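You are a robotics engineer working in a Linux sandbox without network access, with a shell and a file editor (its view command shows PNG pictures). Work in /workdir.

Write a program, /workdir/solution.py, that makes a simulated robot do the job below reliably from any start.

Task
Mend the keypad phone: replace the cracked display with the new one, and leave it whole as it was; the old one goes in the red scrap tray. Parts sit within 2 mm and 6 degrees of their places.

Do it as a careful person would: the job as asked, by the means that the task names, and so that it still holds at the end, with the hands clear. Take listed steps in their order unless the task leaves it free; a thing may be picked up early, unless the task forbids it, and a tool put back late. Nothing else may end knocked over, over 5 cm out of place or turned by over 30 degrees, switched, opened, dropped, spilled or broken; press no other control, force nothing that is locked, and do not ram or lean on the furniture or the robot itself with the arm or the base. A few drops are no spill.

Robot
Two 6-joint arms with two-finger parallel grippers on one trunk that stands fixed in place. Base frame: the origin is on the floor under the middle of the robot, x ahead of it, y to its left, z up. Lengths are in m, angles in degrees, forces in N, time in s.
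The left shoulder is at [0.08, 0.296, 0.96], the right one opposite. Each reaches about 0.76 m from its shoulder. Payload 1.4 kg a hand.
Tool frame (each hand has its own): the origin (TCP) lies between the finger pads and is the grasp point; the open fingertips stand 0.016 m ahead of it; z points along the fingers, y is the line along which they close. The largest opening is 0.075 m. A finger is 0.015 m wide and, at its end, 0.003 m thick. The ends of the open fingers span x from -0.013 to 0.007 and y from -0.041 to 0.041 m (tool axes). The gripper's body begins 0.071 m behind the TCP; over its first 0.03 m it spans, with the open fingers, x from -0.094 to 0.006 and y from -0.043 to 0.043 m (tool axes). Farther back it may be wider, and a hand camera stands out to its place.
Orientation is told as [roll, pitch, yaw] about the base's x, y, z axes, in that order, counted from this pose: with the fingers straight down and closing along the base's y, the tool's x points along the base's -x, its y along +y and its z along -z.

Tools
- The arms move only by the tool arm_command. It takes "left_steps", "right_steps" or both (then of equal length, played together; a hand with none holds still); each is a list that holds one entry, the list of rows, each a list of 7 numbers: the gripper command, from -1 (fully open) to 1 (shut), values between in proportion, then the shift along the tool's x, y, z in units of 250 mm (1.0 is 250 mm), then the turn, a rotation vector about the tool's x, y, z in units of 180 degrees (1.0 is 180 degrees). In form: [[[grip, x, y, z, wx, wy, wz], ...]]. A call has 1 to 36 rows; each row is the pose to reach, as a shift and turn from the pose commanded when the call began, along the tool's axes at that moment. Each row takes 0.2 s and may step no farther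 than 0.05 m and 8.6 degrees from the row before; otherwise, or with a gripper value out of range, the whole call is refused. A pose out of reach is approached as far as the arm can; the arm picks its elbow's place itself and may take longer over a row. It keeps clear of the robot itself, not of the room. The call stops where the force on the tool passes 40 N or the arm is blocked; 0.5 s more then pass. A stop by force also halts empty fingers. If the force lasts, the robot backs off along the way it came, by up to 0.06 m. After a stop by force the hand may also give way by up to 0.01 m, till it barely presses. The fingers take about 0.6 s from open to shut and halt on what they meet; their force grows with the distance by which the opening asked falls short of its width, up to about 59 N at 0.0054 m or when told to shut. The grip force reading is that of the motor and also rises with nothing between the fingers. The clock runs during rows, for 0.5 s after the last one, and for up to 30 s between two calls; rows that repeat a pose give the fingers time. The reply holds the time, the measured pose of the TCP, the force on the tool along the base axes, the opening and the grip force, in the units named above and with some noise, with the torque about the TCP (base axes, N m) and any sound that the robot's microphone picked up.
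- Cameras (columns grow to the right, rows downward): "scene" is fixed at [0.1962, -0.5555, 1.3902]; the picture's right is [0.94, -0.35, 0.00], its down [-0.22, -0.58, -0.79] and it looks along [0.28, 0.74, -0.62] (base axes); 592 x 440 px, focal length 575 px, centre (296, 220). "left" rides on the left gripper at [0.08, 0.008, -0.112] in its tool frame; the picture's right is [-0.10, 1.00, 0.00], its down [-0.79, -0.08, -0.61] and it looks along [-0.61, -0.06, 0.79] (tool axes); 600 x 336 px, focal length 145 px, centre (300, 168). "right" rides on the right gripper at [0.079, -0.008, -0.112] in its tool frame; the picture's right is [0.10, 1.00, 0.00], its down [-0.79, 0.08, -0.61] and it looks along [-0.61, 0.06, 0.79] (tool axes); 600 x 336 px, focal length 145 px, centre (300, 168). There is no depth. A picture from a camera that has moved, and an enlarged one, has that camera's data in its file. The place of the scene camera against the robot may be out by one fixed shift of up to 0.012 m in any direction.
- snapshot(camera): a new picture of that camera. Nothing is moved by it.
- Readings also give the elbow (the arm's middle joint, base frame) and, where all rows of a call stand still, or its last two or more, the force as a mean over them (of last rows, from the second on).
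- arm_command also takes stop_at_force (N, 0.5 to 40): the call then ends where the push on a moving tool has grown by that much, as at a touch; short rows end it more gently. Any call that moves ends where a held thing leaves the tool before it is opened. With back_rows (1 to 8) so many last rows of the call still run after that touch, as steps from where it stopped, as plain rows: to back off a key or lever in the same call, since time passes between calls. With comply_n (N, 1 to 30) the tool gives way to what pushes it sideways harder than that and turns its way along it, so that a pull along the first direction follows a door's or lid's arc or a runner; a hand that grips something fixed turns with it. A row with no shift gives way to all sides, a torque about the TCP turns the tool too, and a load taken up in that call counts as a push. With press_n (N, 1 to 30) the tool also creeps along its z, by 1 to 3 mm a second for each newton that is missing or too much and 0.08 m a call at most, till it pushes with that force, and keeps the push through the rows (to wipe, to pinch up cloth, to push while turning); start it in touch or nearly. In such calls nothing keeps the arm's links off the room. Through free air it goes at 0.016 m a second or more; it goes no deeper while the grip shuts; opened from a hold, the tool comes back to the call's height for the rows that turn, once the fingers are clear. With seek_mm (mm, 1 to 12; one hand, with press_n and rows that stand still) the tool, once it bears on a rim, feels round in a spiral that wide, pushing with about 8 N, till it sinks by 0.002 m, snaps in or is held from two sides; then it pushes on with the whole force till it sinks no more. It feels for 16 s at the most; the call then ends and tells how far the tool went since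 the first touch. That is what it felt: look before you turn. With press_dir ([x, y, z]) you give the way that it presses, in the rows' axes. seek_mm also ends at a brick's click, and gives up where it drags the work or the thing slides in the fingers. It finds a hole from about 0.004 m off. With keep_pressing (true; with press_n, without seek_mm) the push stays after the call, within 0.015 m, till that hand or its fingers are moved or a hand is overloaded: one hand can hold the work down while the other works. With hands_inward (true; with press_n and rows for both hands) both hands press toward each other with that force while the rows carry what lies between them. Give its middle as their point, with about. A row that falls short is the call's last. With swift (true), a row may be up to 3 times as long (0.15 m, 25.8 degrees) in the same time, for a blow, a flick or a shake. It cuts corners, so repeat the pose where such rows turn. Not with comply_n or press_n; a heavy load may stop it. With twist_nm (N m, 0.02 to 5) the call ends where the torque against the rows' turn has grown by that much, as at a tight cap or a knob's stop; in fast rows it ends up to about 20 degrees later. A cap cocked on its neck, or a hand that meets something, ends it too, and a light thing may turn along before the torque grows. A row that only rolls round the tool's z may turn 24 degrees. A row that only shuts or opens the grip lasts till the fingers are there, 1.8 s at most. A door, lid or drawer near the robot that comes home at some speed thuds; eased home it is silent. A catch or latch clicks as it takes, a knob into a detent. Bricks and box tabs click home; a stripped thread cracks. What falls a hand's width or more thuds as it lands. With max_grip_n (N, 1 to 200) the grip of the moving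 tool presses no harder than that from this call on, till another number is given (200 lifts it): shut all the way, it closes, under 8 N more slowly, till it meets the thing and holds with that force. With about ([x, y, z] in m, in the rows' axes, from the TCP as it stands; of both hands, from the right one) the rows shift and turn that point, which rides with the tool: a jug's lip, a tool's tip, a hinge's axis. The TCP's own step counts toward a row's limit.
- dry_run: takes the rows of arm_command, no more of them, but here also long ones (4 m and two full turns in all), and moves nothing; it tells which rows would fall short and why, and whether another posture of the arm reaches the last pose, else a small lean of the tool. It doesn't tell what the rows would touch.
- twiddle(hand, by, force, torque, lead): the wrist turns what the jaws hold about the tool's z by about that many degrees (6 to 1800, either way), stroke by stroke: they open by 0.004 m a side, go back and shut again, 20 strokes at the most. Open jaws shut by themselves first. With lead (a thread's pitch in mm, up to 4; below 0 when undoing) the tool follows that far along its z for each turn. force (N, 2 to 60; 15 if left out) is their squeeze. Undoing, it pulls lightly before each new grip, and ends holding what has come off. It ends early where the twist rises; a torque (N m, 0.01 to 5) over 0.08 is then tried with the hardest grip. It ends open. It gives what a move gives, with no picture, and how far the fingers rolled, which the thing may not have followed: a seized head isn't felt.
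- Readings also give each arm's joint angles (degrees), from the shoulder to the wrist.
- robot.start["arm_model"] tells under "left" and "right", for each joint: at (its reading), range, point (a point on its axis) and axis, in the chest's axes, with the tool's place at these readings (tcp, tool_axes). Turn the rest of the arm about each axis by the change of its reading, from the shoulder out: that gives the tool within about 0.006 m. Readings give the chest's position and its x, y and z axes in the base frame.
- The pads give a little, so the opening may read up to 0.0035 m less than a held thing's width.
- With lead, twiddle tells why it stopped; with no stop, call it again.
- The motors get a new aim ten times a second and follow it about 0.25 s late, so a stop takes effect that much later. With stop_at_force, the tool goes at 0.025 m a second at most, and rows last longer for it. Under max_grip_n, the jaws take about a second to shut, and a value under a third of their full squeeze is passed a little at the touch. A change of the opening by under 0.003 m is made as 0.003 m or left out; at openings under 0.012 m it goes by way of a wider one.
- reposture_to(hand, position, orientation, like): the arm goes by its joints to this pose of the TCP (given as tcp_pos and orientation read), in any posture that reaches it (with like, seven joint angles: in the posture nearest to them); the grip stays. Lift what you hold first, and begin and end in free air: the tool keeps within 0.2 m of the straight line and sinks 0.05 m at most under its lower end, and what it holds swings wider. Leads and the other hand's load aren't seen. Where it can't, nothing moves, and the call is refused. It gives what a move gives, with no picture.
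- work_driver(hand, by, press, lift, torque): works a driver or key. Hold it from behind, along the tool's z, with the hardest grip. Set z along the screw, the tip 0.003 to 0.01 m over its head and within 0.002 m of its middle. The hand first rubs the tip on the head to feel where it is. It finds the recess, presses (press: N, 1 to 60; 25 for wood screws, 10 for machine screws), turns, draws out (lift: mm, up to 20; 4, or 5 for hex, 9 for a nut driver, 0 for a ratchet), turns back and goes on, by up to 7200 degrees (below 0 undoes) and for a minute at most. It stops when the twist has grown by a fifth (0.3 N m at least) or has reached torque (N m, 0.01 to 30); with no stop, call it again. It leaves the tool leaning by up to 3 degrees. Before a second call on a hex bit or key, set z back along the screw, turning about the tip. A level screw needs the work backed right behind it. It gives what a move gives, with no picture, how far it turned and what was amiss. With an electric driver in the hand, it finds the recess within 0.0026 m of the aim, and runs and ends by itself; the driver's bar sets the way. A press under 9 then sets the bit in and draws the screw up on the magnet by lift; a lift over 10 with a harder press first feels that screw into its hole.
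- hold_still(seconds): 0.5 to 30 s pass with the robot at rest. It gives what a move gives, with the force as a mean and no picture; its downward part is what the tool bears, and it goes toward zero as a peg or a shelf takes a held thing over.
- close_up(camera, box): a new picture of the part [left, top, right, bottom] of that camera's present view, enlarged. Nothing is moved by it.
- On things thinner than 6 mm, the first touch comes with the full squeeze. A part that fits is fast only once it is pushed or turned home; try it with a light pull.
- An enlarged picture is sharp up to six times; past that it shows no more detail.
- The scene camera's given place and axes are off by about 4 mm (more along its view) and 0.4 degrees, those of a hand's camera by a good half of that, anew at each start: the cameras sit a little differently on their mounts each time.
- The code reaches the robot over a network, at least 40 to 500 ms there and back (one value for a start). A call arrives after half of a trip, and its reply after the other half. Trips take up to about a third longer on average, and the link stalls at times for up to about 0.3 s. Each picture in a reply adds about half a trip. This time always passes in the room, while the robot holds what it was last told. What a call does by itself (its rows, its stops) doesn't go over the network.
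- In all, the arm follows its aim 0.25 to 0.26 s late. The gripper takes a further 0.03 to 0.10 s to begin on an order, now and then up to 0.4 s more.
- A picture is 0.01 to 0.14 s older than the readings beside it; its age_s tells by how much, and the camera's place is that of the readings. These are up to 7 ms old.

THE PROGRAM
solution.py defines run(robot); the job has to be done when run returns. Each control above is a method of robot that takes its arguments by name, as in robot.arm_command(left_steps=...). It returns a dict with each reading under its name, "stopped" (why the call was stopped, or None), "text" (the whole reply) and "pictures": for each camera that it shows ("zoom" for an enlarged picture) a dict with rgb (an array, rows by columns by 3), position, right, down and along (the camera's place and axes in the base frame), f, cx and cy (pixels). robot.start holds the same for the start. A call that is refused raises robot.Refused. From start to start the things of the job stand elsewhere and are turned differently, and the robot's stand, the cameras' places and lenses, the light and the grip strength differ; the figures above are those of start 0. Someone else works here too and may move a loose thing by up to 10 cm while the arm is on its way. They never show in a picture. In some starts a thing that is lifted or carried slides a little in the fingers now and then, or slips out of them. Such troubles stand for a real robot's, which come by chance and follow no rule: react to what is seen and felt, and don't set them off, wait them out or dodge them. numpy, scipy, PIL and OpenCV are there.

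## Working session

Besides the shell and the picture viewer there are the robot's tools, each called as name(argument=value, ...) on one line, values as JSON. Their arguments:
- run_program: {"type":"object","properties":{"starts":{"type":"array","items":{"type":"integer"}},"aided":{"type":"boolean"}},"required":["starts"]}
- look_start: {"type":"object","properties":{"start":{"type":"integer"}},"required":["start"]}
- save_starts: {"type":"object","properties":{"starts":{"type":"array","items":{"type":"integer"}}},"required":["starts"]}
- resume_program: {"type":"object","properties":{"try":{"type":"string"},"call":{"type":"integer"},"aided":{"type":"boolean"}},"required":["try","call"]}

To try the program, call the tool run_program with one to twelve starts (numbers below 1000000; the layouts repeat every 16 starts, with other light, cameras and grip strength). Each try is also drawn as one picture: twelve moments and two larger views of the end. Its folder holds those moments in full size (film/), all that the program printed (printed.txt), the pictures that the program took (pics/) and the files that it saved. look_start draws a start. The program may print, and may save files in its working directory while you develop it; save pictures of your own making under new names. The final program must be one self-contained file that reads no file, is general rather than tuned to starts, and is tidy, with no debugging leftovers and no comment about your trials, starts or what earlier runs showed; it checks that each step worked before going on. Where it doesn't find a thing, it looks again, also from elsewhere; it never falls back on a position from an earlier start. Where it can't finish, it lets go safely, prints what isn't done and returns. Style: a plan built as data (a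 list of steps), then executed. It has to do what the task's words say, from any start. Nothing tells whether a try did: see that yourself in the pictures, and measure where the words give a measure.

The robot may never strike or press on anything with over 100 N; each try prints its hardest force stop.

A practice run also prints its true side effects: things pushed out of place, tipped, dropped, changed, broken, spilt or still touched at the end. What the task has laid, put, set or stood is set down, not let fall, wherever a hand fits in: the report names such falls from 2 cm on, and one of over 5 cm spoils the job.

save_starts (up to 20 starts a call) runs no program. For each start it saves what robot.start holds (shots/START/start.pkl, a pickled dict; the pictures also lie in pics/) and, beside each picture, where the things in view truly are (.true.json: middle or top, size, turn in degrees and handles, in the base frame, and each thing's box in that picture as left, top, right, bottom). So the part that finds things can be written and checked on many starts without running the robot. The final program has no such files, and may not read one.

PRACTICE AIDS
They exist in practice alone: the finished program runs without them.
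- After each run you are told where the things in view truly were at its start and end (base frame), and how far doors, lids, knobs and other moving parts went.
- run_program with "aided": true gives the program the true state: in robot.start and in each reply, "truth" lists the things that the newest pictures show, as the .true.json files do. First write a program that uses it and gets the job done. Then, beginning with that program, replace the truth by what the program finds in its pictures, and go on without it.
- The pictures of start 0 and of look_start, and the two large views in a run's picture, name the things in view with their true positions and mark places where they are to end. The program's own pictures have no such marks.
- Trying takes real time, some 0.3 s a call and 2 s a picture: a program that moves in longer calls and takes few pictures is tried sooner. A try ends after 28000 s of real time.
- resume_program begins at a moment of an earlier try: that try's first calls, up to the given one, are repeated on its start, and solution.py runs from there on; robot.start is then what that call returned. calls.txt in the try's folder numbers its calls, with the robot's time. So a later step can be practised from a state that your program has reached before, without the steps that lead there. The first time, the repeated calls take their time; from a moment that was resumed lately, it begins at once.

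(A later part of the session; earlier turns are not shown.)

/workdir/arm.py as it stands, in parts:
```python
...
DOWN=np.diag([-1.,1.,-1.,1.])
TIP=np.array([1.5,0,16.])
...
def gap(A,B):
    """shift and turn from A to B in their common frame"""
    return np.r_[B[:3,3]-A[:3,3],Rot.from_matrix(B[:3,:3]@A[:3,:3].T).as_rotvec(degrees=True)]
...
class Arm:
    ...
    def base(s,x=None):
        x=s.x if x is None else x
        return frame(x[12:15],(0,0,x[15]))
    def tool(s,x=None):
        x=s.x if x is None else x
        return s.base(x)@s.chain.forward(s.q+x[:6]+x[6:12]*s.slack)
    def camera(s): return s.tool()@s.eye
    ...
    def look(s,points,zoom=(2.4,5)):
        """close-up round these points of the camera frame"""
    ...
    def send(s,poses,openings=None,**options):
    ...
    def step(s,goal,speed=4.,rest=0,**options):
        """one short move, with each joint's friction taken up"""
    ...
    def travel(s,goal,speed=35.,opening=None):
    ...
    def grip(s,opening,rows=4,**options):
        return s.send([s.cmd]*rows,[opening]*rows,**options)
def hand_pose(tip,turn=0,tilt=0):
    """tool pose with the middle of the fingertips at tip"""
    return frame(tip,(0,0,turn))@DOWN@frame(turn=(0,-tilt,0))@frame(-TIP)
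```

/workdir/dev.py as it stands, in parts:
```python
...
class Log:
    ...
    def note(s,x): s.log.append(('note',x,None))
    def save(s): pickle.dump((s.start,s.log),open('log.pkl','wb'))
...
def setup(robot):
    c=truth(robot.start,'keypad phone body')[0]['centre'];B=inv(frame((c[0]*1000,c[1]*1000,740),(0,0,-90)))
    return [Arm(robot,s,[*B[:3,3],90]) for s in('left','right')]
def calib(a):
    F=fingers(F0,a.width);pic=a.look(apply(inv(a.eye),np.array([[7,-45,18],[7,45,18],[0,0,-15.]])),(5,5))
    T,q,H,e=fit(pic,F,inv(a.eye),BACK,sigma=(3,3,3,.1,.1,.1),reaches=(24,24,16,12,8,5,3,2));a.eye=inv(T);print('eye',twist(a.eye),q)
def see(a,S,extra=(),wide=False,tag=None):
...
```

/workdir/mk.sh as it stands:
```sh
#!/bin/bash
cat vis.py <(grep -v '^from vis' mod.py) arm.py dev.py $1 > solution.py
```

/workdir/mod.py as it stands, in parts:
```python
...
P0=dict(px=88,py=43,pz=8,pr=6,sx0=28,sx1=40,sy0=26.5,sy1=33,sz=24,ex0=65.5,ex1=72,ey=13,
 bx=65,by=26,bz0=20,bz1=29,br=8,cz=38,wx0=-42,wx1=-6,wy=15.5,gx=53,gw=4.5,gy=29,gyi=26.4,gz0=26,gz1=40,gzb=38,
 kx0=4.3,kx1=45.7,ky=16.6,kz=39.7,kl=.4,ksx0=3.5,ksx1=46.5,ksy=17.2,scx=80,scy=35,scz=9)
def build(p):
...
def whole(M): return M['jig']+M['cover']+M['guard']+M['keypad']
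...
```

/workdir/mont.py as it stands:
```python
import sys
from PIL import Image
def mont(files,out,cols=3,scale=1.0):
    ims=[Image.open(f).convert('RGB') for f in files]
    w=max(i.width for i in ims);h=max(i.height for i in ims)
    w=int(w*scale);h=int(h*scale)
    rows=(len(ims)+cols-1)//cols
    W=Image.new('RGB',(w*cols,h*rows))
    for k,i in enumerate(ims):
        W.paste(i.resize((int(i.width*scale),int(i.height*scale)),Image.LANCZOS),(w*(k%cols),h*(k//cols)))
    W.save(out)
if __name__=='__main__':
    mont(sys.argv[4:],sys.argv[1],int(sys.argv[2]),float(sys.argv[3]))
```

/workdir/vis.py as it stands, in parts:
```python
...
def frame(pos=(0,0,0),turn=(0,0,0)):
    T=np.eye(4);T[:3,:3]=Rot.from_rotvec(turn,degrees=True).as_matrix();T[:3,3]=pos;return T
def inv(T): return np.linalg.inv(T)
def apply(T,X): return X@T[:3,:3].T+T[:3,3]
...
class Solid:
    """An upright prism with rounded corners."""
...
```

run_program(starts=[2], aided=true)

```text
start 2: the program ran to its end; ended at 102 s after 96 calls; force stops 0; side effects: none; picture: runs/011_start2/film.png
truly, at the start (base frame, m): new display middle [0.278, 0.222, 0.755], turned -68.0 degrees; keypad middle [0.4, 0.06, 0.775], turned -90.0 degrees; keypad phone body middle [0.4, 0.085, 0.766], turned -90.0 degrees; blue front cover middle [0.4, 0.085, 0.774], turned -90.0 degrees; yellow guard middle [0.4, 0.138, 0.773], turned -90.0 degrees; yellow guard middle [0.4, 0.032, 0.773], turned -90.0 degrees; cracked display middle [0.4, 0.109, 0.771], turned -90.0 degrees; red scrap tray inside top [0.42, -0.215, 0.744], turned -90.0 degrees; display rest board middle [0.278, 0.222, 0.746], turned -72.0 degrees; red scrap tray middle [0.42, -0.215, 0.751], turned -90.0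 degrees; phone repair leaflet middle [0.578, 0.081, 0.873], turned -87.0 degrees
truly, at the end (base frame, m): new display middle [0.278, 0.222, 0.755], turned -68.0 degrees; keypad middle [0.4, 0.06, 0.775], turned -90.0 degrees; keypad phone body middle [0.4, 0.085, 0.766], turned -90.0 degrees; steel retainer middle [0.4, 0.105, 0.772], turned -90.0 degrees; blue front cover middle [0.299, 0.088, 0.744], turned -90.0 degrees; yellow guard middle [0.302, -0.013, 0.747], turned -90.0 degrees; yellow guard middle [0.301, -0.05, 0.747], turned -90.0 degrees; cracked display middle [0.4, 0.109, 0.771], turned -90.0 degrees; red scrap tray inside top [0.42, -0.215, 0.744], turned -90.0 degrees; phone repair leaflet middle [0.578, 0.081, 0.873], turned -87.0 degrees; red scrap tray middle [0.42, -0.215, 0.751], turned -90.0 degrees; display rest board middle [0.278, 0.222, 0.746], turned -72.0 degrees; aluminium plunger middle [0.296, -0.541, 0.781], turned -90.0 degrees; aluminium plunger middle [0.352, -0.541, 0.781], turned -90.0 degrees; green cartridge middle [0.408, -0.541, 0.789], turned -90.0 degrees; aluminium plunger middle [0.296, -0.593, 0.781], turned -90.0 degrees
4, 0.032, 0.773]), ('cracked display', [0.4, 0.109, 0.771]), ('display rest board', [0.278, 0.222, 0.746]), ('phone repair leaflet', [0.578, 0.081, 0.873])]
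 park [ 0.1  -0.65 -0.   -0.24  0.21 -0.33] [-0.3  2.4  0.9]
 at [-0.88 -0.25  0.19 -0.08  0.02 -0.05] 0.98
g2 57.8 17.5 [-0.2  0.2  2.2] [-1.01  0.   -0.11  0.02  0.12  0.02] t_elbow: [0.0451, -0.2972, 1.2222]
left joints allow a turn about the tool's z of: [70.0, -170.0]
chest position: [-0.0, 0.0001, 0.9599]
chest axes: [[1.0, 0.0, 0.0], [0.0, 1.0, 0.0], [0.0, 0.0, 1.0]]
  up 4 57.8 16.6 [ 1.2 -0.6  1.8] [-0.92 -0.2   0.  ] None
  up 8 57.8 17.6 [ 1.3 -0.4 -0.6] [-1.17 -0.47  0.17] None
  up 12 57.8 17.5 [ 0.   0.4 -1. ] [-1.3  -0.62  0.39] None
  up 16 57.8 17.3 [-0.9  1.7 -2.6] [-1.51 -0.81  0.67] None
  up 20 57.8 17.2 [ 2.  -2.3 -2. ] [-1.72 -1.03  3.47] None
  up 25 57.8 17.6 [ 0.9  0.1 -1.4] [-1.77 -1.07  4.65] None
[('new display', [0.278, 0.222, 0.755]), ('keypad', [0.4, 0.06, 0.775]), ('keypad phone body', [0.4, 0.085, 0.766]), ('blue front cover', [0.4, 0.085, 0.774]), ('yellow guard', [0.302, -0.013, 0.747]), ('yellow guard', [0.4, 0.032, 0.823]), ('cracked display', [0.4, 0.109, 0.771]), ('phone repair leaflet', [0.578, 0.081, 0.873]), ('display rest board', [0.278, 0.222, 0.746])]
 park [ 0.71 -0.03  1.7   0.07 -0.09  0.02] [1.9 0.  3.9]
 at [-0.83 -0.61 -1.69 -0.21  0.26  0.11] 0.58
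 at [-0.17  1.   -1.3   0.04 -0.11 -0.25] 0.59
cover 51.7 16.6 [ 2.  -3.   0.5] [-0.69  0.11 -0.38 -0.06 -0.31 -0.09] t_elbow: [0.0451, -0.2972, 1.2222]
left joints allow a turn about the tool's z of: [60.0, -180.0]
chest position: [-0.0, 0.0001, 0.9599]
chest axes: [[1.0, 0.0, 0.0], [0.0, 1.0, 0.0], [0.0, 0.0, 1.0]]
  up 4 51.7 16.4 [ 2.7 -2.3 -2.2] [-0.75  0.16 -0.08] None
  up 8 51.7 16.6 [ 3.9 -2.9 -4.9] [-0.95  0.2   0.48] None
  up 12 51.7 16.2 [ 1.5 -1.7 -5.8] [-1.34 -0.28  0.35] None
  up 16 51.7 16.5 [ 2.3 -1.4 -6.7] [-1.19 -0.38  0.63] None
  up 20 51.7 16.4 [ 2.1 -0.8 -9.2] [-1.39 -0.62  0.86] None
  up 25 51.7 16.8 [  0.1   0.3 -11.2] [-1.38 -0.61  1.07] None
[('new display', [0.278, 0.222, 0.755]), ('keypad', [0.4, 0.06, 0.775]), ('keypad phone body', [0.4, 0.085, 0.766]), ('blue front cover', [0.408, 0.079, 0.828]), ('yellow guard', [0.302, -0.013, 0.747]), ('yellow guard', [0.301, -0.05, 0.747]), ('cracked display', [0.4, 0.109, 0.771]), ('phone repair leaflet', [0.578, 0.081, 0.873]), ('display rest board', [0.278, 0.222, 0.746])]
 park [-1.05 -0.84  1.2  -0.21  0.05  0.18] [-1.3  1.   4.5]
```

```bash
cd /workdir && cat runs/011_start2/printed.txt | cut -c1-200 | head -30; ls runs/011_start2/pics/*.png; cat runs/011_start2/calls.txt | head -20
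```

```text
eye [  77.67    7.05 -109.13  -28.42  -31.45   91.78] 0.9182389937106918
0.9318801089918256 [-7.16  0.27 -0.92 -1.73  1.87  1.35] [  -0.27    0.43    0.41    1.67    0.42    0.82    0.15   -0.      0.      0.     -0.      0.     88.38 -392.44 -737.78   90.27]
 at [-1.31 -1.11 -2.9  -0.17  0.09  0.27] 0.9
 at [ 0.02 -1.75 -0.36 -0.46  0.23 -0.23] 0.92
 at [ 1.55  1.08  2.11  0.3  -0.14 -0.1 ] 0.91
 at [ 0.58  0.67 -0.32  0.15 -0.2   0.02] 0.9
g1 57.8 16.3 [ 0.8 -1.1  1.2] [-0.48 -0.28 -2.39 -0.15 -0.08  0.11] t_elbow: [0.0451, -0.2972, 1.2222]
left joints allow a turn about the tool's z of: [50.0, -180.0]
chest position: [-0.0, 0.0001, 0.9599]
chest axes: [[1.0, 0.0, 0.0], [0.0, 1.0, 0.0], [0.0, 0.0, 1.0]]
  up 4 57.8 16.7 [ 1.9 -1.7 -0.8] [-0.73 -0.55 -2.22] None
  up 8 57.8 16.6 [-0.1 -1.2 -0.6] [-1.05 -0.94 -2.13] None
  up 12 57.8 16.4 [-0.3 -0.1 -4. ] [-1.18 -1.35 -1.86] None
  up 16 57.8 16.6 [ 1.2 -0.8 -4.6] [-1.01 -0.97 -1.57] None
  up 20 57.8 16.8 [-0.5  0.1 -1.4] [-1.4  -1.26  5.49] None
  up 25 57.8 16.8 [ 1.2 -0.8 -1.3] [-2.63 -2.93  9.82] None
[('new display', [0.278, 0.222, 0.755]), ('keypad', [0.4, 0.06, 0.775]), ('keypad phone body', [0.4, 0.085, 0.766]), ('blue front cover', [0.4, 0.085, 0.774]), ('yellow guard', [0.4, 0.139, 0.825]), (
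 park [ 0.1  -0.65 -0.   -0.24  0.21 -0.33] [-0.3  2.4  0.9]
 at [-0.88 -0.25  0.19 -0.08  0.02 -0.05] 0.98
g2 57.8 17.5 [-0.2  0.2  2.2] [-1.01  0.   -0.11  0.02  0.12  0.02] t_elbow: [0.0451, -0.2972, 1.2222]
left joints allow a turn about the tool's z of: [70.0, -170.0]
chest position: [-0.0, 0.0001, 0.9599]
chest axes: [[1.0, 0.0, 0.0], [0.0, 1.0, 0.0], [0.0, 0.0, 1.0]]
  up 4 57.8 16.6 [ 1.2 -0.6  1.8] [-0.92 -0.2   0.  ] None
  up 8 57.8 17.6 [ 1.3 -0.4 -0.6] [-1.17 -0.47  0.17] None
  up 12 57.8 17.5 [ 0.   0.4 -1. ] [-1.3  -0.62  0.39] None
  up 16 57.8 17.3 [-0.9  1.7 -2.6] [-1.51 -0.81  0.67] None
  up 20 57.8 17.2 [ 2.  -2.3 -2. ] [-1.72 -1.03  3.47] None
  up 25 57.8 17.6 [ 0.9  0.1 -1.4] [-1.77 -1.07  4.65] None
[('new display', [0.278, 0.222, 0.755]), ('keypad', [0.4, 0.06, 0.775]), ('keypad phone body', [0.4, 0.085, 0.766]), ('blue front cover', [0.4, 0.085, 0.774]), ('yellow guard', [0.302, -0.013, 0.747])
runs/011_start2/pics/000_left.png
runs/011_start2/pics/000_right.png
runs/011_start2/pics/000_scene.png
runs/011_start2/pics/004_zoom.png
runs/011_start2/pics/006_zoom.png
runs/011_start2/pics/008_zoom.png
runs/011_start2/pics/010_zoom.png
runs/011_start2/pics/013_zoom.png
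runs/011_start2/pics/015_zoom.png
runs/011_start2/pics/017_zoom.png
runs/011_start2/pics/019_zoom.png
runs/011_start2/pics/020_zoom.png
runs/011_start2/pics/023_zoom.png
runs/011_start2/pics/031_zoom.png
runs/011_start2/pics/032_zoom.png
runs/011_start2/pics/038_zoom.png
runs/011_start2/pics/042_zoom.png
runs/011_start2/pics/044_zoom.png
runs/011_start2/pics/046_zoom.png
runs/011_start2/pics/049_zoom.png
runs/011_start2/pics/050_zoom.png
runs/011_start2/pics/052_zoom.png
runs/011_start2/pics/060_zoom.png
runs/011_start2/pics/061_zoom.png
runs/011_start2/pics/068_zoom.png
runs/011_start2/pics/071_zoom.png
runs/011_start2/pics/074_zoom.png
runs/011_start2/pics/076_zoom.png
runs/011_start2/pics/078_zoom.png
runs/011_start2/pics/081_zoom.png
runs/011_start2/pics/082_zoom.png
runs/011_start2/pics/084_zoom.png
runs/011_start2/pics/092_zoom.png
runs/011_start2/pics/093_zoom.png
runs/011_start2/pics/100_zoom.png
runs/011_start2/pics/103_zoom.png
runs/011_start2/pics/106_zoom.png
runs/011_start2/pics/108_zoom.png
runs/011_start2/pics/110_zoom.png
runs/011_start2/pics/112_zoom.png
1 2.8 s arm_command
2 6.4 s arm_command
3 6.4 s close_up
4 7.9 s arm_command
5 7.9 s close_up
6 9.3 s arm_command
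7 9.4 s close_up
8 11.3 s arm_command
9 11.3 s close_up
10 14.2 s arm_command
11 14.3 s close_up
12 15.6 s arm_command
13 15.7 s close_up
14 17.0 s arm_command
15 17.1 s close_up
16 18.4 s arm_command
17 18.4 s close_up
18 18.6 s close_up
19 21.6 s arm_command
20 21.7 s close_up
```

View /workdir/runs/011_start2/film.png

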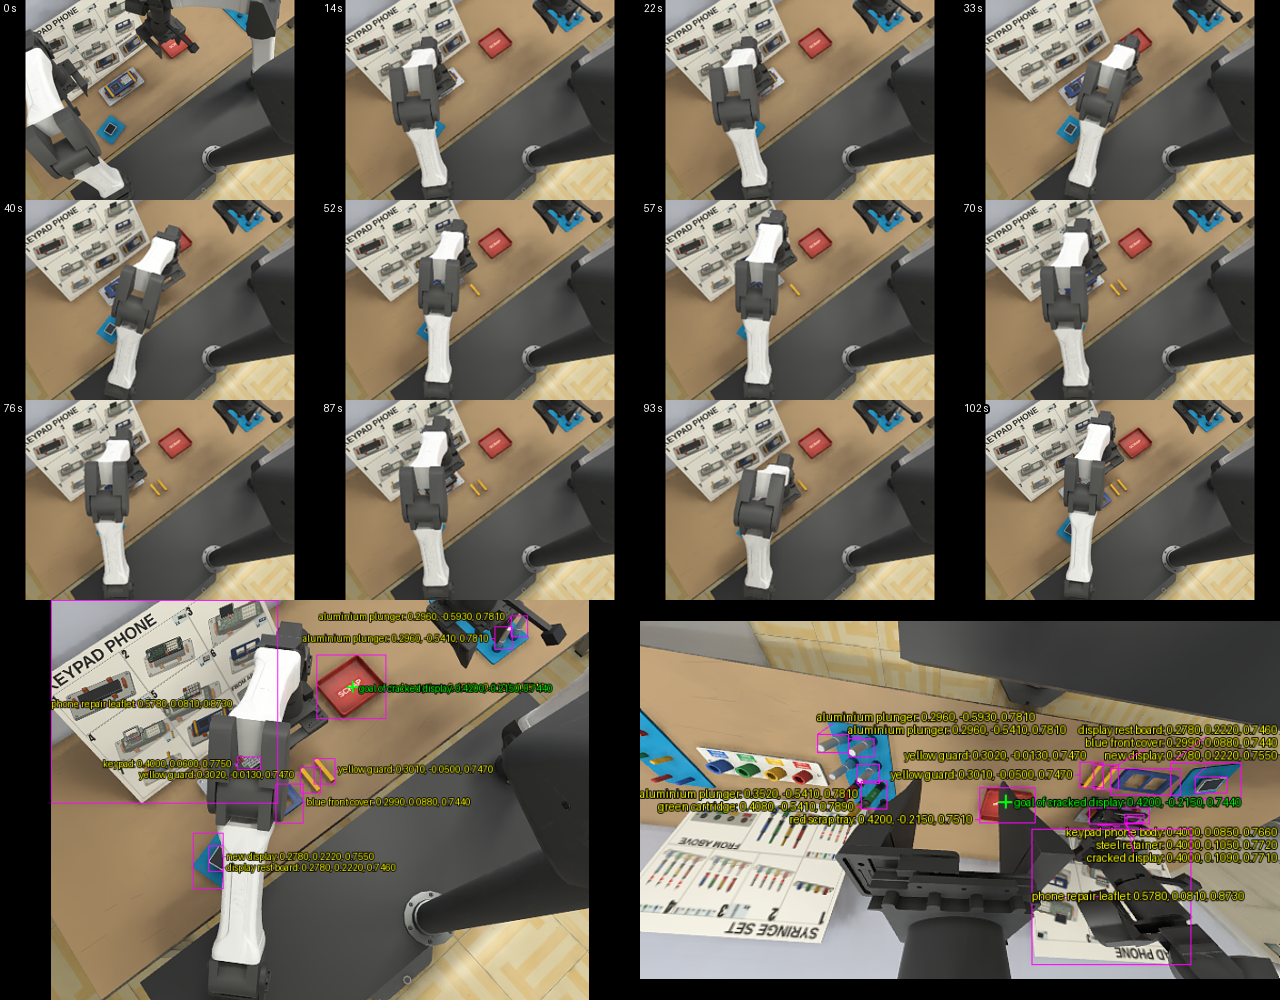

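```bash
cd /workdir/runs/011_start2/pics && python3 ../../../mont.py ../../../m.png 3 1 023_zoom.png 031_zoom.png 038_zoom.png 042_zoom.png 060_zoom.png 071_zoom.png 084_zoom.png 092_zoom.png 100_zoom.png 103_zoom.png; python3 ../../../mont.py ../../../m2.png 2 1.6 106_zoom.png 108_zoom.png 110_zoom.png 112_zoom.png
```

```text
(no output)
```

View /workdir/m.png

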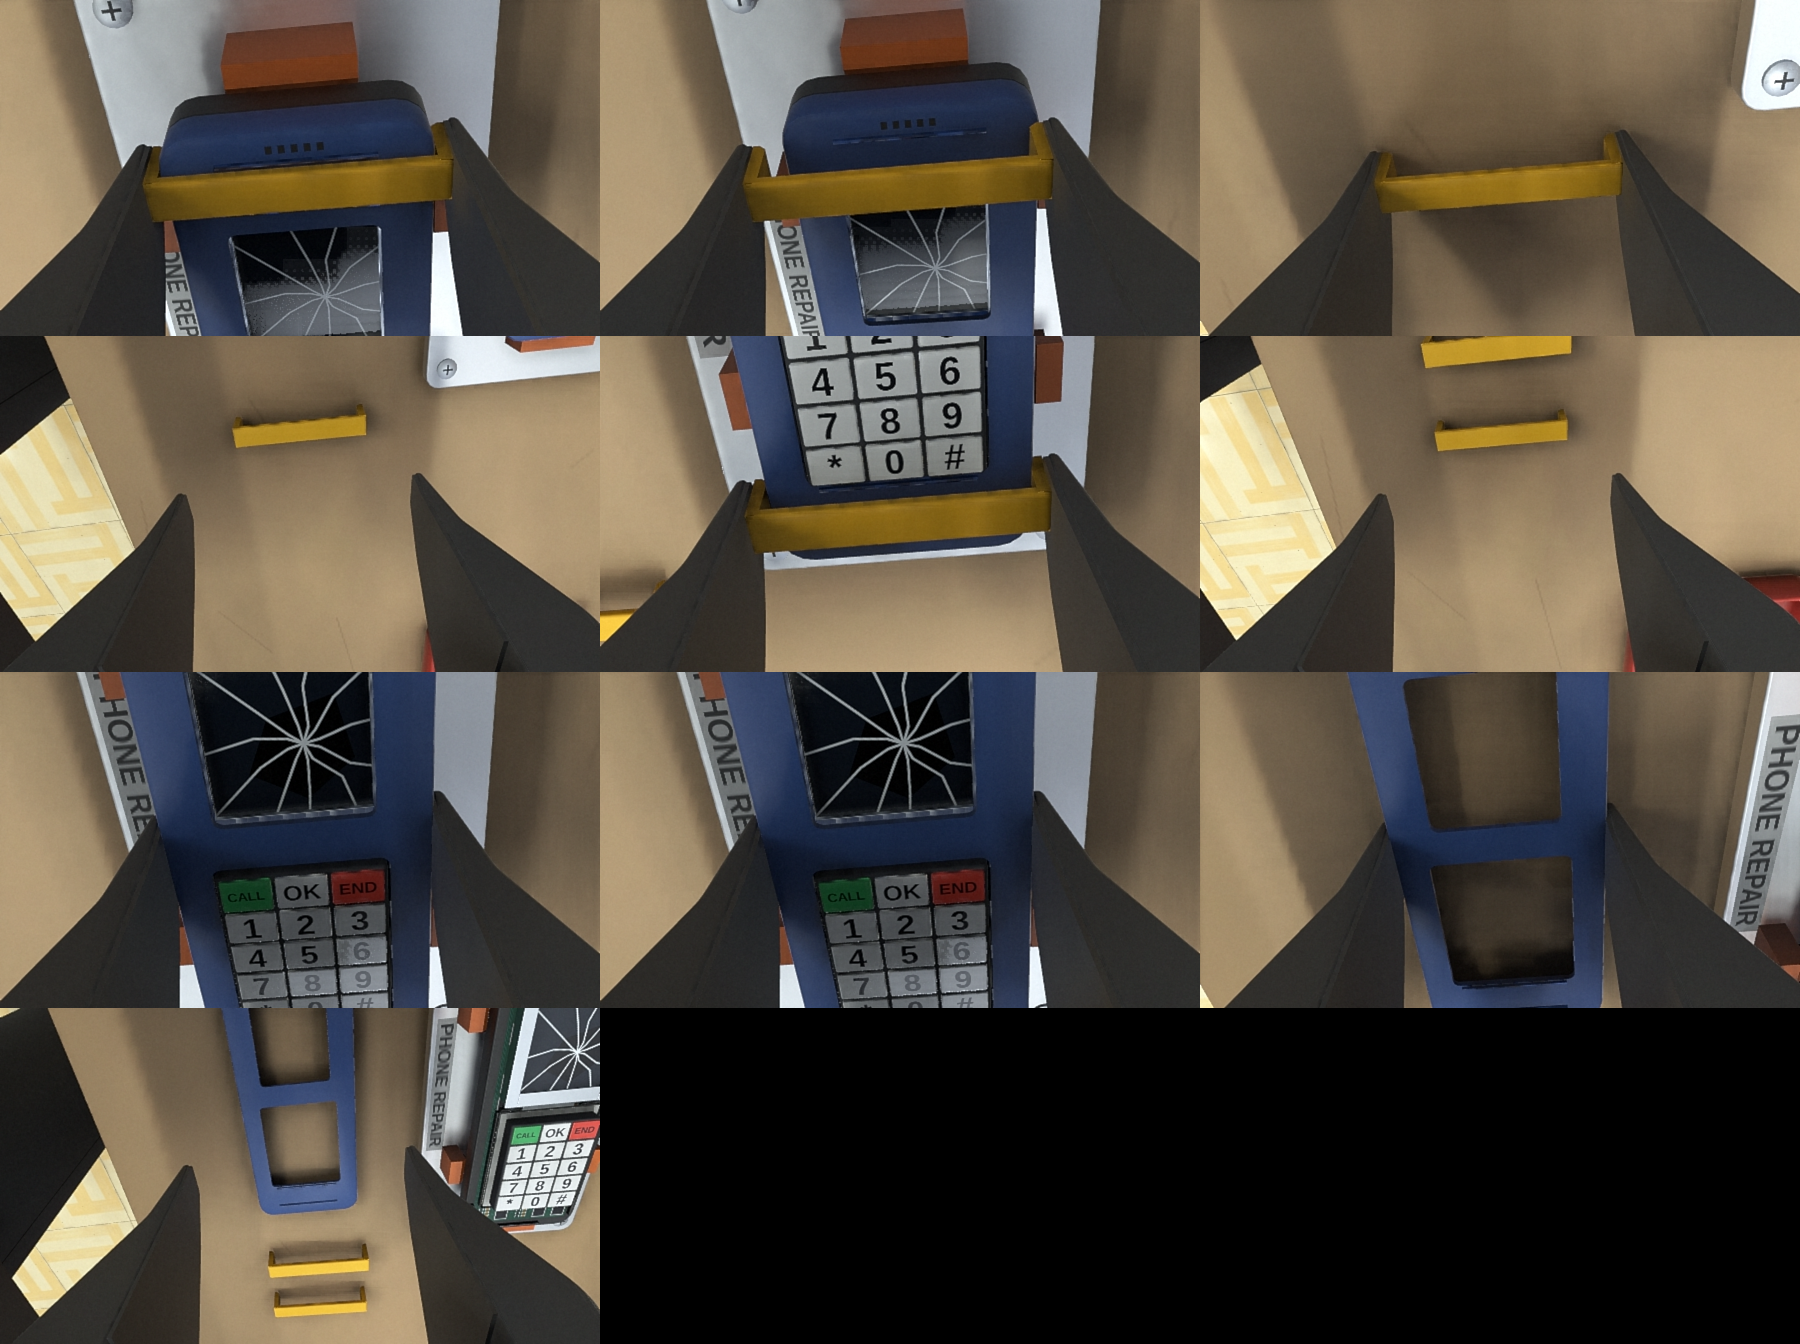

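View /workdir/m2.png

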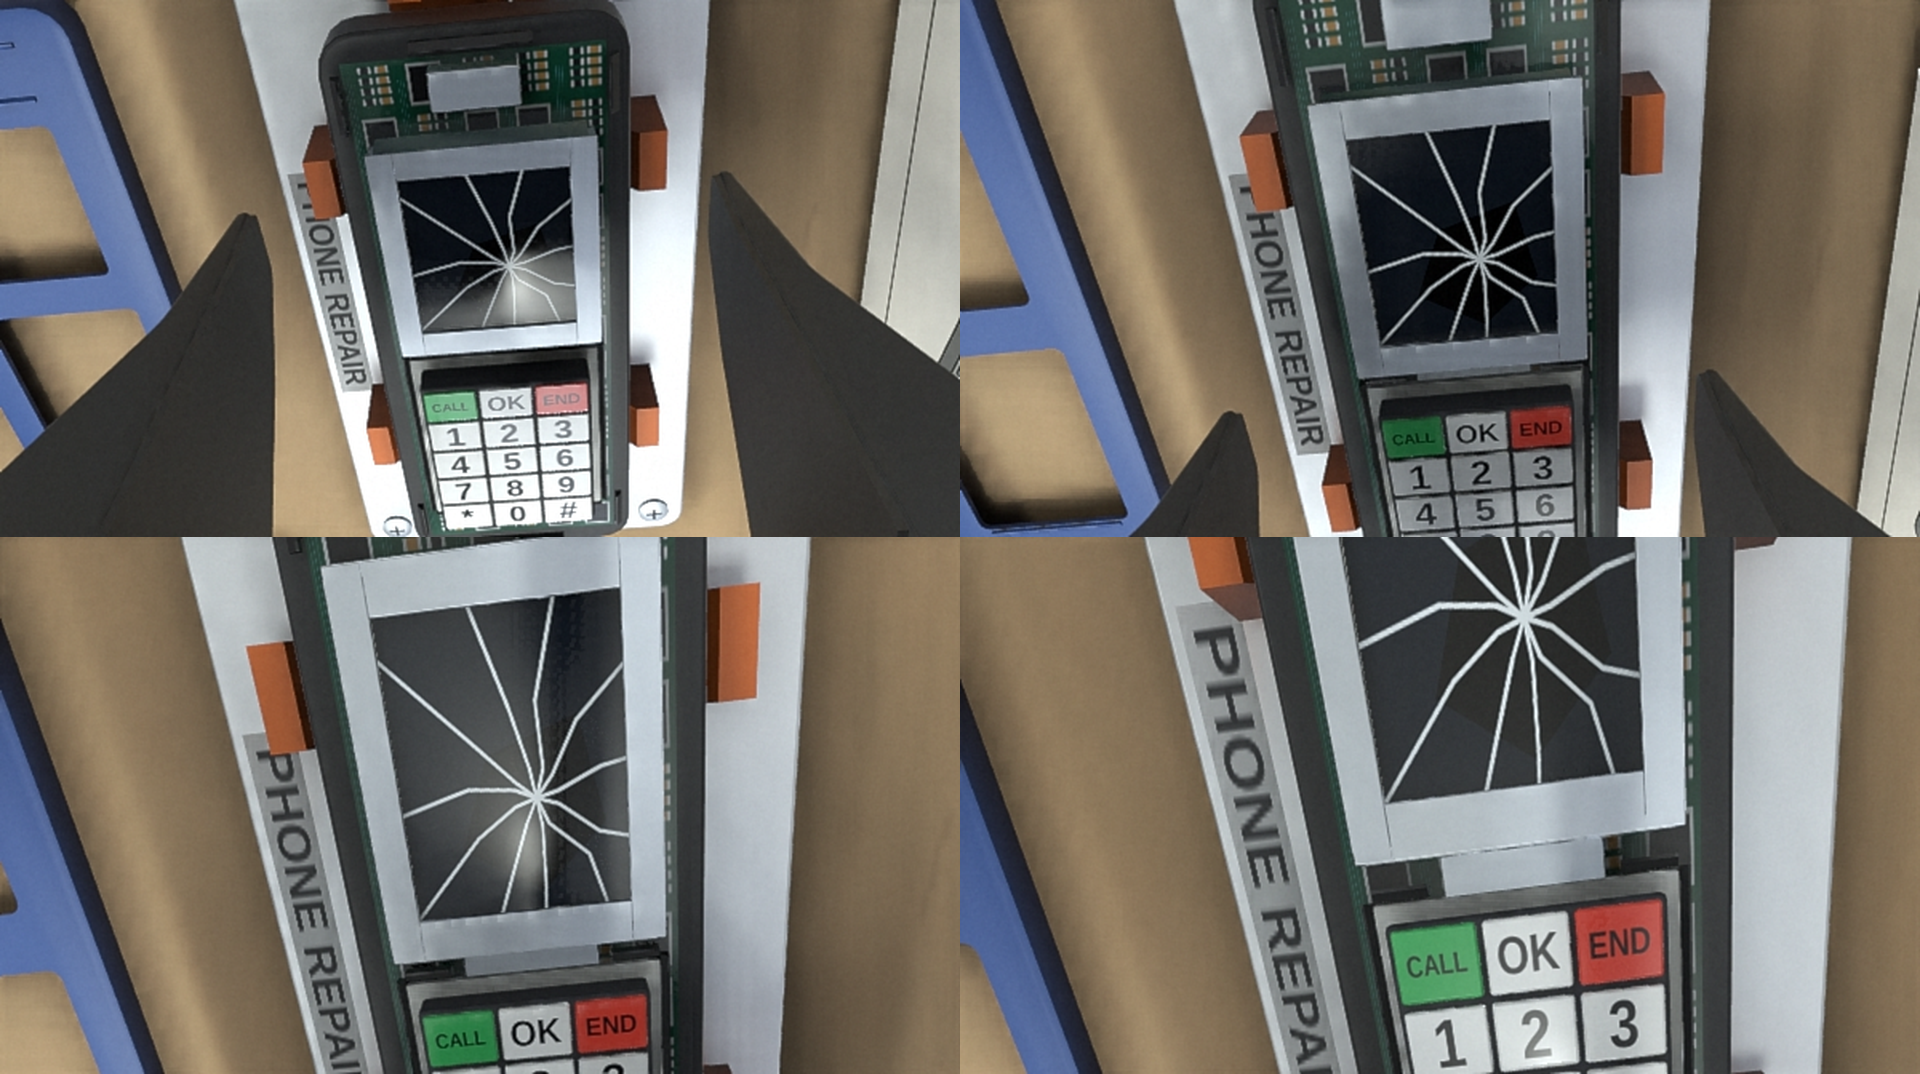

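```bash
cd /workdir && cat > e3.py <<'EOF'
def tipgap(a,G): return gap(G@frame(TIP),a.tool()@frame(TIP))
def lookjig(a,S):
    q,d=see(a,S);return q
def descend(a,G,S,tol=1.3):
    a.travel(frame((0,0,20))@G,speed=10);lookjig(a,S)
    a.step(G,speed=2);q=lookjig(a,S);print(' at',tipgap(a,G),round(q,2))
    for k in range(3):
        if np.abs(tipgap(a,G)[:3]).max()<tol: break
        a.step(G,speed=2);q=lookjig(a,S);print(' at',tipgap(a,G),round(q,2))
def shot(a,z=5,tag='hand'):
    p=a.look(apply(inv(a.eye),np.array([[7,-35,18],[7,35,18],[0,0,-5.]])),(z,z));a.robot.note(('shot',tag,inv(a.camera()),a.eye.copy(),a.width))
def aimshot(a,p,tag,z=6):
    a.look(apply(inv(a.camera()),np.array([p],float)),(z,z));a.robot.note(('shot',tag,inv(a.camera()),a.eye.copy(),a.width))
def tour(a,S,tag,xs):
    for x in xs:
      for turn,tilt,d in((0,0,0),(0,-30,40),(0,20,-10),(-70,0,0),(-70,20,0),(-130,10,0)):
        G=hand_pose((x,0,50),turn,tilt)@frame((0,0,0))
        a.travel(frame((0,0,10))@G);q=lookjig(a,S);aimshot(a,(x,0,32),tag);print(tag,x,turn,tilt,round(q,2))
      a.travel(hand_pose((x,0,90),-60))
def run(robot):
    robot=Log(robot);L,R=setup(robot);M=build(P0);W=whole(M)
    R.travel(R.base()@frame((250,-350,960))@DOWN)
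    L.travel(hand_pose((-20,-60,150),0,0));calib(L)
    L.travel(hand_pose((0,0,100),0,0));print(*see(L,W,wide=True),L.x)
    J=M['jig'][:-1]+[Solid(-66,66,-27,27,20,36,'unknown',edges='')]
    jobs=[('g1',(-53,0,30),75,(100,-100),26.3,M['jig']+M['cover']+M['keypad']),('g2',(53,0,30),75,(135,-100),26.3,M['jig']+M['cover']+M['keypad']),('cover',(0,0,30.5),70,(0,-100),29,W[:-22]+M['keypad']),
       ('keypad',(25,0,34),55,(-135,0),30.5,J),('retainer',(-24,0,31),55,(-200,0),29,J),('display',(-24,0,31),50,(-260,0),29,J)]
    try:
      for name,p,w,park,foot,S in jobs:
        if name=='keypad': tour(L,J,'open',[0])
        if name=='retainer': tour(L,J,'nokey',[10])
        if name=='display': tour(L,J,'noret',[-24])
        G=hand_pose(p);L.travel(frame((0,0,50))@G,opening=w);lookjig(L,S)
        descend(L,G,S);shot(L)
        L.grip(0,rows=6,max_grip_n=15);print(name,L.width,L.squeeze,L.force,tipgap(L,G));shot(L,tag='grip '+name)
        C=L.cmd.copy();F=[]
        for h in(8,14,18,22,26,30,34,38):
            L.send([frame((0,0,h))@C]*2);F.append((L.force[2],tipgap(L,G)[2]))
            if F[-1][1]>5: break
        print(np.array(F).T)
        L.travel(frame((0,0,50))@G);shot(L,tag='held '+name)
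        P=hand_pose((*park,p[2]-foot))
        L.travel(frame((0,0,70))@P);L.travel(frame((0,0,15))@P,speed=10);L.step(P,speed=2);print(' park',tipgap(L,P),L.force)
        L.grip(w);L.travel(frame((0,0,20))@P,speed=10);L.grip(75);aimshot(L,(*park,4),'park '+name);L.travel(frame((0,0,70))@P,speed=10)
      tour(L,J,'bare',[-24,30])
    finally: robot.save()
EOF
./mk.sh e3.py
```

```text
(no output)
```

run_program(starts=[2], aided=true)

```text
start 2: the program crashed; ended at 120 s after 109 calls; force stops 0; side effects: none; picture: runs/012_start2/film.png
truly, at the start (base frame, m): new display middle [0.278, 0.222, 0.755], turned -68.0 degrees; keypad middle [0.4, 0.06, 0.775], turned -90.0 degrees; keypad phone body middle [0.4, 0.085, 0.766], turned -90.0 degrees; blue front cover middle [0.4, 0.085, 0.774], turned -90.0 degrees; yellow guard middle [0.4, 0.138, 0.773], turned -90.0 degrees; yellow guard middle [0.4, 0.032, 0.773], turned -90.0 degrees; cracked display middle [0.4, 0.109, 0.771], turned -90.0 degrees; red scrap tray inside top [0.42, -0.215, 0.744], turned -90.0 degrees; display rest board middle [0.278, 0.222, 0.746], turned -72.0 degrees; red scrap tray middle [0.42, -0.215, 0.751], turned -90.0 degrees; phone repair leaflet middle [0.578, 0.081, 0.873], turned -87.0 degrees
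truly, at the end (base frame, m): new display middle [0.278, 0.222, 0.755], turned -68.0 degrees; keypad middle [0.4, 0.06, 0.775], turned -90.0 degrees; keypad phone body middle [0.4, 0.085, 0.766], turned -90.0 degrees; steel retainer middle [0.4, 0.105, 0.772], turned -90.0 degrees; blue front cover middle [0.298, 0.09, 0.744], turned -90.0 degrees; yellow guard middle [0.299, -0.011, 0.747], turned -90.0 degrees; yellow guard middle [0.299, -0.05, 0.747], turned -86.0 degrees; cracked display middle [0.4, 0.109, 0.771], turned -90.0 degrees; red scrap tray inside top [0.42, -0.215, 0.744], turned -90.0 degrees; phone repair leaflet middle [0.578, 0.081, 0.873], turned -87.0 degrees; display rest board middle [0.278, 0.222, 0.746], turned -72.0 degrees; aluminium plunger middle [0.296, -0.541, 0.781], turned -90.0 degrees; aluminium plunger middle [0.352, -0.541, 0.781], turned -90.0 degrees; red scrap tray middle [0.42, -0.215, 0.751], turned -90.0 degrees; green cartridge middle [0.408, -0.541, 0.789], turned -90.0 degrees; aluminium plunger middle [0.296, -0.593, 0.781], turned -90.0 degrees
eye [  77.67    7.05 -109.12  -28.42  -31.45   91.78] 0.9119496855345912
0.9353099730458221 [-7.21  0.62 -0.88 -1.82  1.86  1.31] [  -0.28    0.45    0.41    1.72    0.36    0.79    0.15   -0.      0.      0.      0.      0.     88.25 -391.87 -737.69   90.26]
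 at [-0.84 -0.25 -2.02 -0.05  0.22  0.1 ] 0.9
 at [-0.85 -1.08 -1.3  -0.33  0.23 -0.15] 0.91
g1 57.4 16.5 [ 1.2 -1.   0.6] [ 0.37 -0.15  1.17 -0.1  -0.16 -0.48]
[[-1.8  -1.8 ]
 [ 1.57 14.47]]
 park [-0.04 -0.79  3.3  -0.15 -0.01 -0.13] [-1.3 -0.3  4.4]
 at [-0.78  0.45 -1.98 -0.08  0.07  0.01] 0.98
 at [-1.04 -1.31 -0.63 -0.2   0.26 -0.08] 0.98
 at [ 4.2   3.84  3.57  0.89 -0.84  0.15] 0.99
 at [-0.9  -1.8  -2.47 -0.32  0.09 -0.26] 0.99
g2 57.8 16.5 [-0.8  1.2  1. ] [-2.2  -0.7  -3.47 -0.32  0.19 -0.29]
[[-1.8  -3.7  -1.1  -1.9  -1.8 ]
 [-3.12 -2.91  0.5   1.58  5.01]]
 park [ 0.31  0.87 -0.01  0.33 -0.17 -0.  ] [-1.3  0.8  1.1]
 at [ 0.85  0.16  0.59 -0.27  0.03 -0.05] 0.82
cover 51.7 16.9 [ 1.  -1.7  1.8] [ 0.08 -0.2  -0.86 -0.22  0.02 -0.05]
[[ -1.7   -3.7   -4.3   -7.    -8.   -10.9  -12.3  -14.2 ]
 [ -0.72  -0.37  -0.34   0.08   0.02  -0.01   0.18   0.59]]
 park [-2.21 -2.26  1.34 -0.53  0.4   0.11] [-0.9  0.4  3.3]
open 0 0 0 0.92
open 0 0 -30 0.99
open 0 0 20 1.0
open 0 -70 0 0.98
open 0 -70 20 0.97
open 0 -130 10 0.98
Traceback (most recent call last):
  File "solution.py", line 377, in run
    descend(L,G,S);shot(L)
    ~~~~~~~^^^^^^^
  File "solution.py", line 349, in descend
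    a.step(G,speed=2);q=lookjig(a,S);print(' at',tipgap(a,G),round(q,2))
    ~~~~~~^^^^^^^^^^^
  File "solution.py", line 299, in step
    stopped=s.send([s.chain.forward(q) for q in path+[path[-1]]*rest],**options)
  File "solution.py", line 288, in send
    s.take(s.robot.arm_command(**{s.side+'_steps':[rows]},**options))
           ~~~~~~~~~~~~~~~~~~~^^^^^^^^^^^^^^^^^^^^^^^^^^^^^^^^^^^^^^
  File "solution.py", line 324, in g
    r=f(**kw);s.log.append((n,kw,r));return r
Refused: row 1 steps farther than a row can; nothing moved
```

```bash
cd /workdir && cat > lg.py <<'EOF'
import pickle,sys,numpy as np
np.set_printoptions(suppress=True,linewidth=200,precision=3)
st,log=pickle.load(open(sys.argv[1]+'/log.pkl','rb'))
a,b=int(sys.argv[2]),int(sys.argv[3]);i=0
for n,kw,r in log:
    if n=='note': continue
    i+=1
    if a<=i<=b and n!='close_up':
        s='left' if 'left_steps' in kw or kw.get('hand')=='left' else 'right'
        rows=kw.get(s+'_steps',[[[0]*7]])[0]
        print(i,n,len(rows),np.array(rows[-1])*[1,250,250,250,180,180,180],{k:v for k,v in kw.items() if 'steps' not in k},'|',r[s+'_tcp_pos'],r[s+'_orientation'],r[s+'_joint angles'],r[s+'_force'],r[s+'_grip_width'],r['stopped'],r['text'].split('\n')[0][:200] if not r['text'].startswith('clock') else '')
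EOF
python3 lg.py runs/012_start2 85 110; python3 - <<'EOF'
import pickle
st,log=pickle.load(open('/workdir/runs/012_start2/log.pkl','rb'))
r=[r for n,k,r in log if n=='arm_command'][-1];print(r['text']);print(r.keys())
EOF
```

```text
85 arm_command 7 [ -1.     -0.913   0.588 -49.734   0.      0.     -0.   ] {} | [0.2946, 0.0759, 0.8284] [1.3, -2.7, -91.3] [48.5, 24.1, 0.0, 110.9, 42.2, 89.1, -42.8] [-0.7, 0.0, -1.7] 0.0749 None 
86 arm_command 4 [-1.     7.64  97.498 26.545  1.364  1.805  0.117] {} | [0.3958, 0.0769, 0.8148] [1.3, -1.8, -91.3] [38.3, 40.1, 0.0, 88.4, 49.3, 89.3, -52.9] [-4.9, 3.0, 0.0] 0.0749 None 
89 arm_command 5 [ -1.    -11.446  -3.185   3.513  -0.118  30.266   0.07 ] {} | [0.3955, 0.0682, 0.8111] [1.3, 28.4, -90.5] [46.6, 66.4, 0.0, 51.1, 82.9, 110.3, -40.6] [-4.6, 7.3, 0.6] 0.0749 None 
92 arm_command 9 [ -1.     19.827   9.405  -9.615  -3.01  -52.227  -0.167] {} | [0.4021, 0.081, 0.8225] [3.4, -22.0, -92.4] [30.6, 29.6, 0.0, 103.9, 32.7, 72.5, -59.0] [1.4, -1.8, -0.8] 0.0749 None 
95 arm_command 12 [ -1.     -1.671 -10.221   9.113  15.375  17.623  69.264] {} | [0.3971, 0.0736, 0.8222] [3.5, 0.0, -156.1] [38.7, 30.2, 0.0, 103.6, 43.1, 88.4, -117.3] [1.2, -0.1, -0.3] 0.0749 None 
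98 arm_command 4 [ -1.      8.553  -2.079   5.778  -0.866 -20.876  -0.926] {} | [0.3927, 0.0751, 0.8211] [3.0, -1.2, -156.2] [38.6, 30.2, 0.0, 103.6, 44.1, 87.6, -117.5] [-1.8, 1.5, 0.3] 0.0749 None 
101 arm_command 10 [-1.    -2.235 -1.436 -0.088 16.877  8.998 58.015] {} | [0.3937, 0.074, 0.8214] [2.6, -1.3, -156.3] [38.7, 30.7, 0.0, 102.7, 44.9, 87.7, -117.5] [-1.7, 2.0, -0.1] 0.0749 None 
104 arm_command 12 [ -1.     -3.757   4.959 -45.013  -7.335  10.709 -69.993] {} | [0.3917, 0.0691, 0.8663] [10.6, 0.8, -86.0] [42.5, 33.2, 0.0, 88.6, 51.4, 98.2, -44.0] [-3.6, 3.8, 0.3] 0.0749 None 
105 arm_command 10 [ -0.467 -12.307  17.257  23.074   2.509  -0.937 -59.755] {} | [0.4116, 0.0596, 0.8477] [4.8, -8.2, -27.4] [35.8, 41.4, 0.0, 77.7, 53.5, 95.9, 8.4] [-1.9, 1.5, -0.9] 0.054 None 
107 arm_command 5 [-0.467 -6.22  -0.032 33.366 -0.981 -0.758  0.73 ] {} | [0.4222, 0.0541, 0.8183] [4.9, -9.0, -27.5] [35.7, 45.5, 0.0, 77.5, 48.8, 96.2, 8.2] [-1.9, -0.4, 0.7] 0.054 None 
clock: 119.7
left_tcp_pos: [0.4222, 0.0541, 0.8183]
left_orientation: [4.9, -9.0, -27.5]
left_force: [-1.9, -0.4, 0.7]
left_moment: [-0.01, 0.07, 0.02]
left_grip_width: 0.054
left_grip_force: 0.0
left_joint angles: [35.7, 45.5, 0.0, 77.5, 48.8, 96.2, 8.2]
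left_elbow: [0.2291, 0.1779, 1.145]
right_tcp_pos: [0.2495, -0.3533, 0.9612]
right_orientation: [-0.6, -0.9, -0.1]
right_force: [0.8, -0.4, -0.1]
right_moment: [-0.04, 0.03, -0.02]
right_grip_width: 0.0749
right_grip_force: 0.1
right_joint angles: [-12.6, -7.9, 0.0, 116.0, 70.9, 90.4, -12.6]
right_elbow: [0.044, -0.296, 1.2221]
left joints allow a turn about the tool's z of: [130.0, -110.0]
chest position: [-0.0, 0.0001, 0.9599]
chest axes: [[1.0, 0.0, 0.0], [0.0, 1.0, 0.0], [0.0, 0.0, 1.0]]
dict_keys(['stopped', 'text', 'clock', 'left_tcp_pos', 'left_orientation', 'left_force', 'left_moment', 'left_grip_width', 'left_grip_force', 'left_joint angles', 'left_elbow', 'right_tcp_pos', 'right_orientation', 'right_force', 'right_moment', 'right_grip_width', 'right_grip_force', 'right_joint angles', 'right_elbow', "left joints allow a turn about the tool's z of", 'chest position', 'chest axes', 'truth', 'pictures'])
```

```bash
cd /workdir && sed -i 's/((0,0,0),(0,-30,40),(0,20,-10),(-70,0,0),(-70,20,0),(-130,10,0))/((0,0,0),(0,-25,40),(0,25,-10),(50,25,0),(90,0,0),(90,30,0),(145,15,0))/; s/a.travel(hand_pose((x,0,90),-60))/a.travel(hand_pose((x,0,90),60))/' e3.py && ./mk.sh e3.py
```

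```text
(no output)
```

run_program(starts=[2], aided=true)

```text
start 2: the program ran to its end; ended at 295 s after 269 calls; force stops 0; side effects: none; picture: runs/013_start2/film.png
truly, at the start (base frame, m): new display middle [0.278, 0.222, 0.755], turned -68.0 degrees; keypad middle [0.4, 0.06, 0.775], turned -90.0 degrees; keypad phone body middle [0.4, 0.085, 0.766], turned -90.0 degrees; blue front cover middle [0.4, 0.085, 0.774], turned -90.0 degrees; yellow guard middle [0.4, 0.138, 0.773], turned -90.0 degrees; yellow guard middle [0.4, 0.032, 0.773], turned -90.0 degrees; cracked display middle [0.4, 0.109, 0.771], turned -90.0 degrees; red scrap tray inside top [0.42, -0.215, 0.744], turned -90.0 degrees; display rest board middle [0.278, 0.222, 0.746], turned -72.0 degrees; red scrap tray middle [0.42, -0.215, 0.751], turned -90.0 degrees; phone repair leaflet middle [0.578, 0.081, 0.873], turned -87.0 degrees
truly, at the end (base frame, m): new display middle [0.278, 0.222, 0.755], turned -68.0 degrees; keypad middle [0.4, 0.06, 0.775], turned -90.0 degrees; keypad phone body middle [0.4, 0.085, 0.766], turned -90.0 degrees; steel retainer middle [0.402, 0.28, 0.743], turned -90.0 degrees; blue front cover middle [0.298, 0.084, 0.744], turned -91.0 degrees; yellow guard middle [0.3, -0.013, 0.747], turned -90.0 degrees; yellow guard middle [0.299, -0.05, 0.747], turned -93.0 degrees; cracked display middle [0.408, 0.346, 0.742], turned -90.0 degrees; red scrap tray inside top [0.42, -0.215, 0.744], turned -90.0 degrees; phone repair leaflet middle [0.578, 0.081, 0.873], turned -87.0 degrees; display rest board middle [0.278, 0.222, 0.746], turned -72.0 degrees; aluminium plunger middle [0.296, -0.541, 0.781], turned -90.0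 degrees; aluminium plunger middle [0.352, -0.541, 0.781], turned -90.0 degrees; red scrap tray middle [0.42, -0.215, 0.751], turned -90.0 degrees; green cartridge middle [0.408, -0.541, 0.789], turned -90.0 degrees; aluminium plunger middle [0.296, -0.593, 0.781], turned -90.0 degrees
    0.44    0.39    1.71    0.44    0.84    0.15   -0.      0.      0.      0.      0.     88.55 -392.03 -737.71   90.26]
 at [-0.29 -0.87 -1.87 -0.36  0.05  0.07] 0.91
 at [-0.22 -0.08 -0.68  0.04  0.07  0.3 ] 0.9
g1 57.8 16.7 [ 2.1 -1.7  0.6] [-0.16 -0.23  0.05  0.53 -0.14  0.21]
[[-3.5  -2.8 ]
 [ 0.67 10.33]]
 park [-0.55 -1.64  2.34 -0.25  0.18  0.07] [-1.   0.   3.3]
 at [-0.19  0.81 -0.95  0.02 -0.09  0.15] 0.98
g2 57.8 17.7 [ 2.1 -1.1  0.8] [-0.49  0.04 -4.22 -0.05 -0.16  0.15]
[[-1.3  -4.   -1.6  -1.2  -1.9 ]
 [-3.89 -3.57 -1.61  1.2   5.02]]
 park [ 0.66 -0.29 -0.41  0.08 -0.28 -0.09] [-0.3 -1.2  2.1]
 at [-0.81  0.44 -0.8  -0.13  0.23  0.16] 0.78
cover 51.7 16.8 [1.1 0.9 1. ] [-1.34 -0.38 -4.29 -0.03  0.23  0.16]
[[ -2.    -4.4   -7.9   -8.7   -9.4  -11.8  -14.2  -14.9 ]
 [ -3.78  -3.47  -3.06  -2.99  -2.73  -2.55  -2.37  -2.18]]
 park [-0.12 -1.2   0.97 -0.09 -0.06 -0.18] [-0.1  0.7  3.5]
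open 0 0 0 0.93
open 0 0 -25 1.0
open 0 0 25 0.72
open 0 50 25 0.94
open 0 90 0 0.98
open 0 90 30 0.9
open 0 145 15 0.95
 at [ 0.34  0.43  0.01  0.2  -0.11  0.09] 0.99
keypad 40.7 8.5 [-2.1  2.2  1.1] [-0.14 -0.45 -2.75  0.1   0.09  0.21]
[[-1.6  -3.7  -5.7  -7.3  -8.9  -9.9  -1.  ]
 [-2.11 -1.87 -1.4  -1.35 -1.45 -1.36 16.75]]
 park [-3.47 -6.53 -3.17 -1.32  1.03 -0.02] [-1.7 -0.8  5.2]
nokey 10 0 0 0.92
nokey 10 0 -25 0.99
nokey 10 0 25 0.97
nokey 10 50 25 0.88
nokey 10 90 0 0.99
nokey 10 90 30 0.93
nokey 10 145 15 0.95
 at [-0.43  0.79 -5.92  0.14  0.16  0.01] 0.99
 at [-1.66 -0.93 -5.33 -0.29  0.48  0.04] 1.0
 at [-0.72  0.19 -2.49 -0.03  0.25  0.03] 0.99
 at [-0.01 -0.95 -0.63 -0.24 -0.06  0.  ] 0.99
retainer 38.800000000000004 14.8 [ 2.1 -1.2 -0.7] [ 0.03 -0.27  0.04 -0.14  0.03  0.01]
[[-3.   -6.4  -8.7  -1.3 ]
 [ 0.38  0.79  1.21 20.17]]
 park [-0.64  1.47 -1.45 -0.07  0.38 -0.23] [-0.2  0.4  2.2]
noret -24 0 0 1.0
noret -24 0 -25 0.92
noret -24 0 25 0.98
noret -24 50 25 0.94
noret -24 90 0 0.97
noret -24 90 30 0.94
noret -24 145 15 0.98
 at [ 0.04  0.35 -0.58 -0.11  0.03 -0.21] 0.99
display 35.3 12.6 [ 0.8 -0.8  3.8] [ 0.51 -0.06 -0.52 -0.12  0.04 -0.31]
[[ 0.8  -0.9  -0.9  -0.6  -2.3  -1.8 ]
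 [-0.48  0.34  2.75  2.51  3.31  5.74]]
 park [-2.35  7.18  0.75  1.63  0.73 -0.06] [-2.9 -0.6  4.1]
bare -24 0 0 1.0
bare -24 0 -25 0.92
bare -24 0 25 0.98
bare -24 50 25 0.94
bare -24 90 0 0.98
bare -24 90 30 0.93
bare -24 145 15 0.98
bare 30 0 0 1.0
bare 30 0 -25 0.99
bare 30 0 25 0.93
bare 30 50 25 0.95
bare 30 90 0 0.96
bare 30 90 30 0.91
bare 30 145 15 0.94
```

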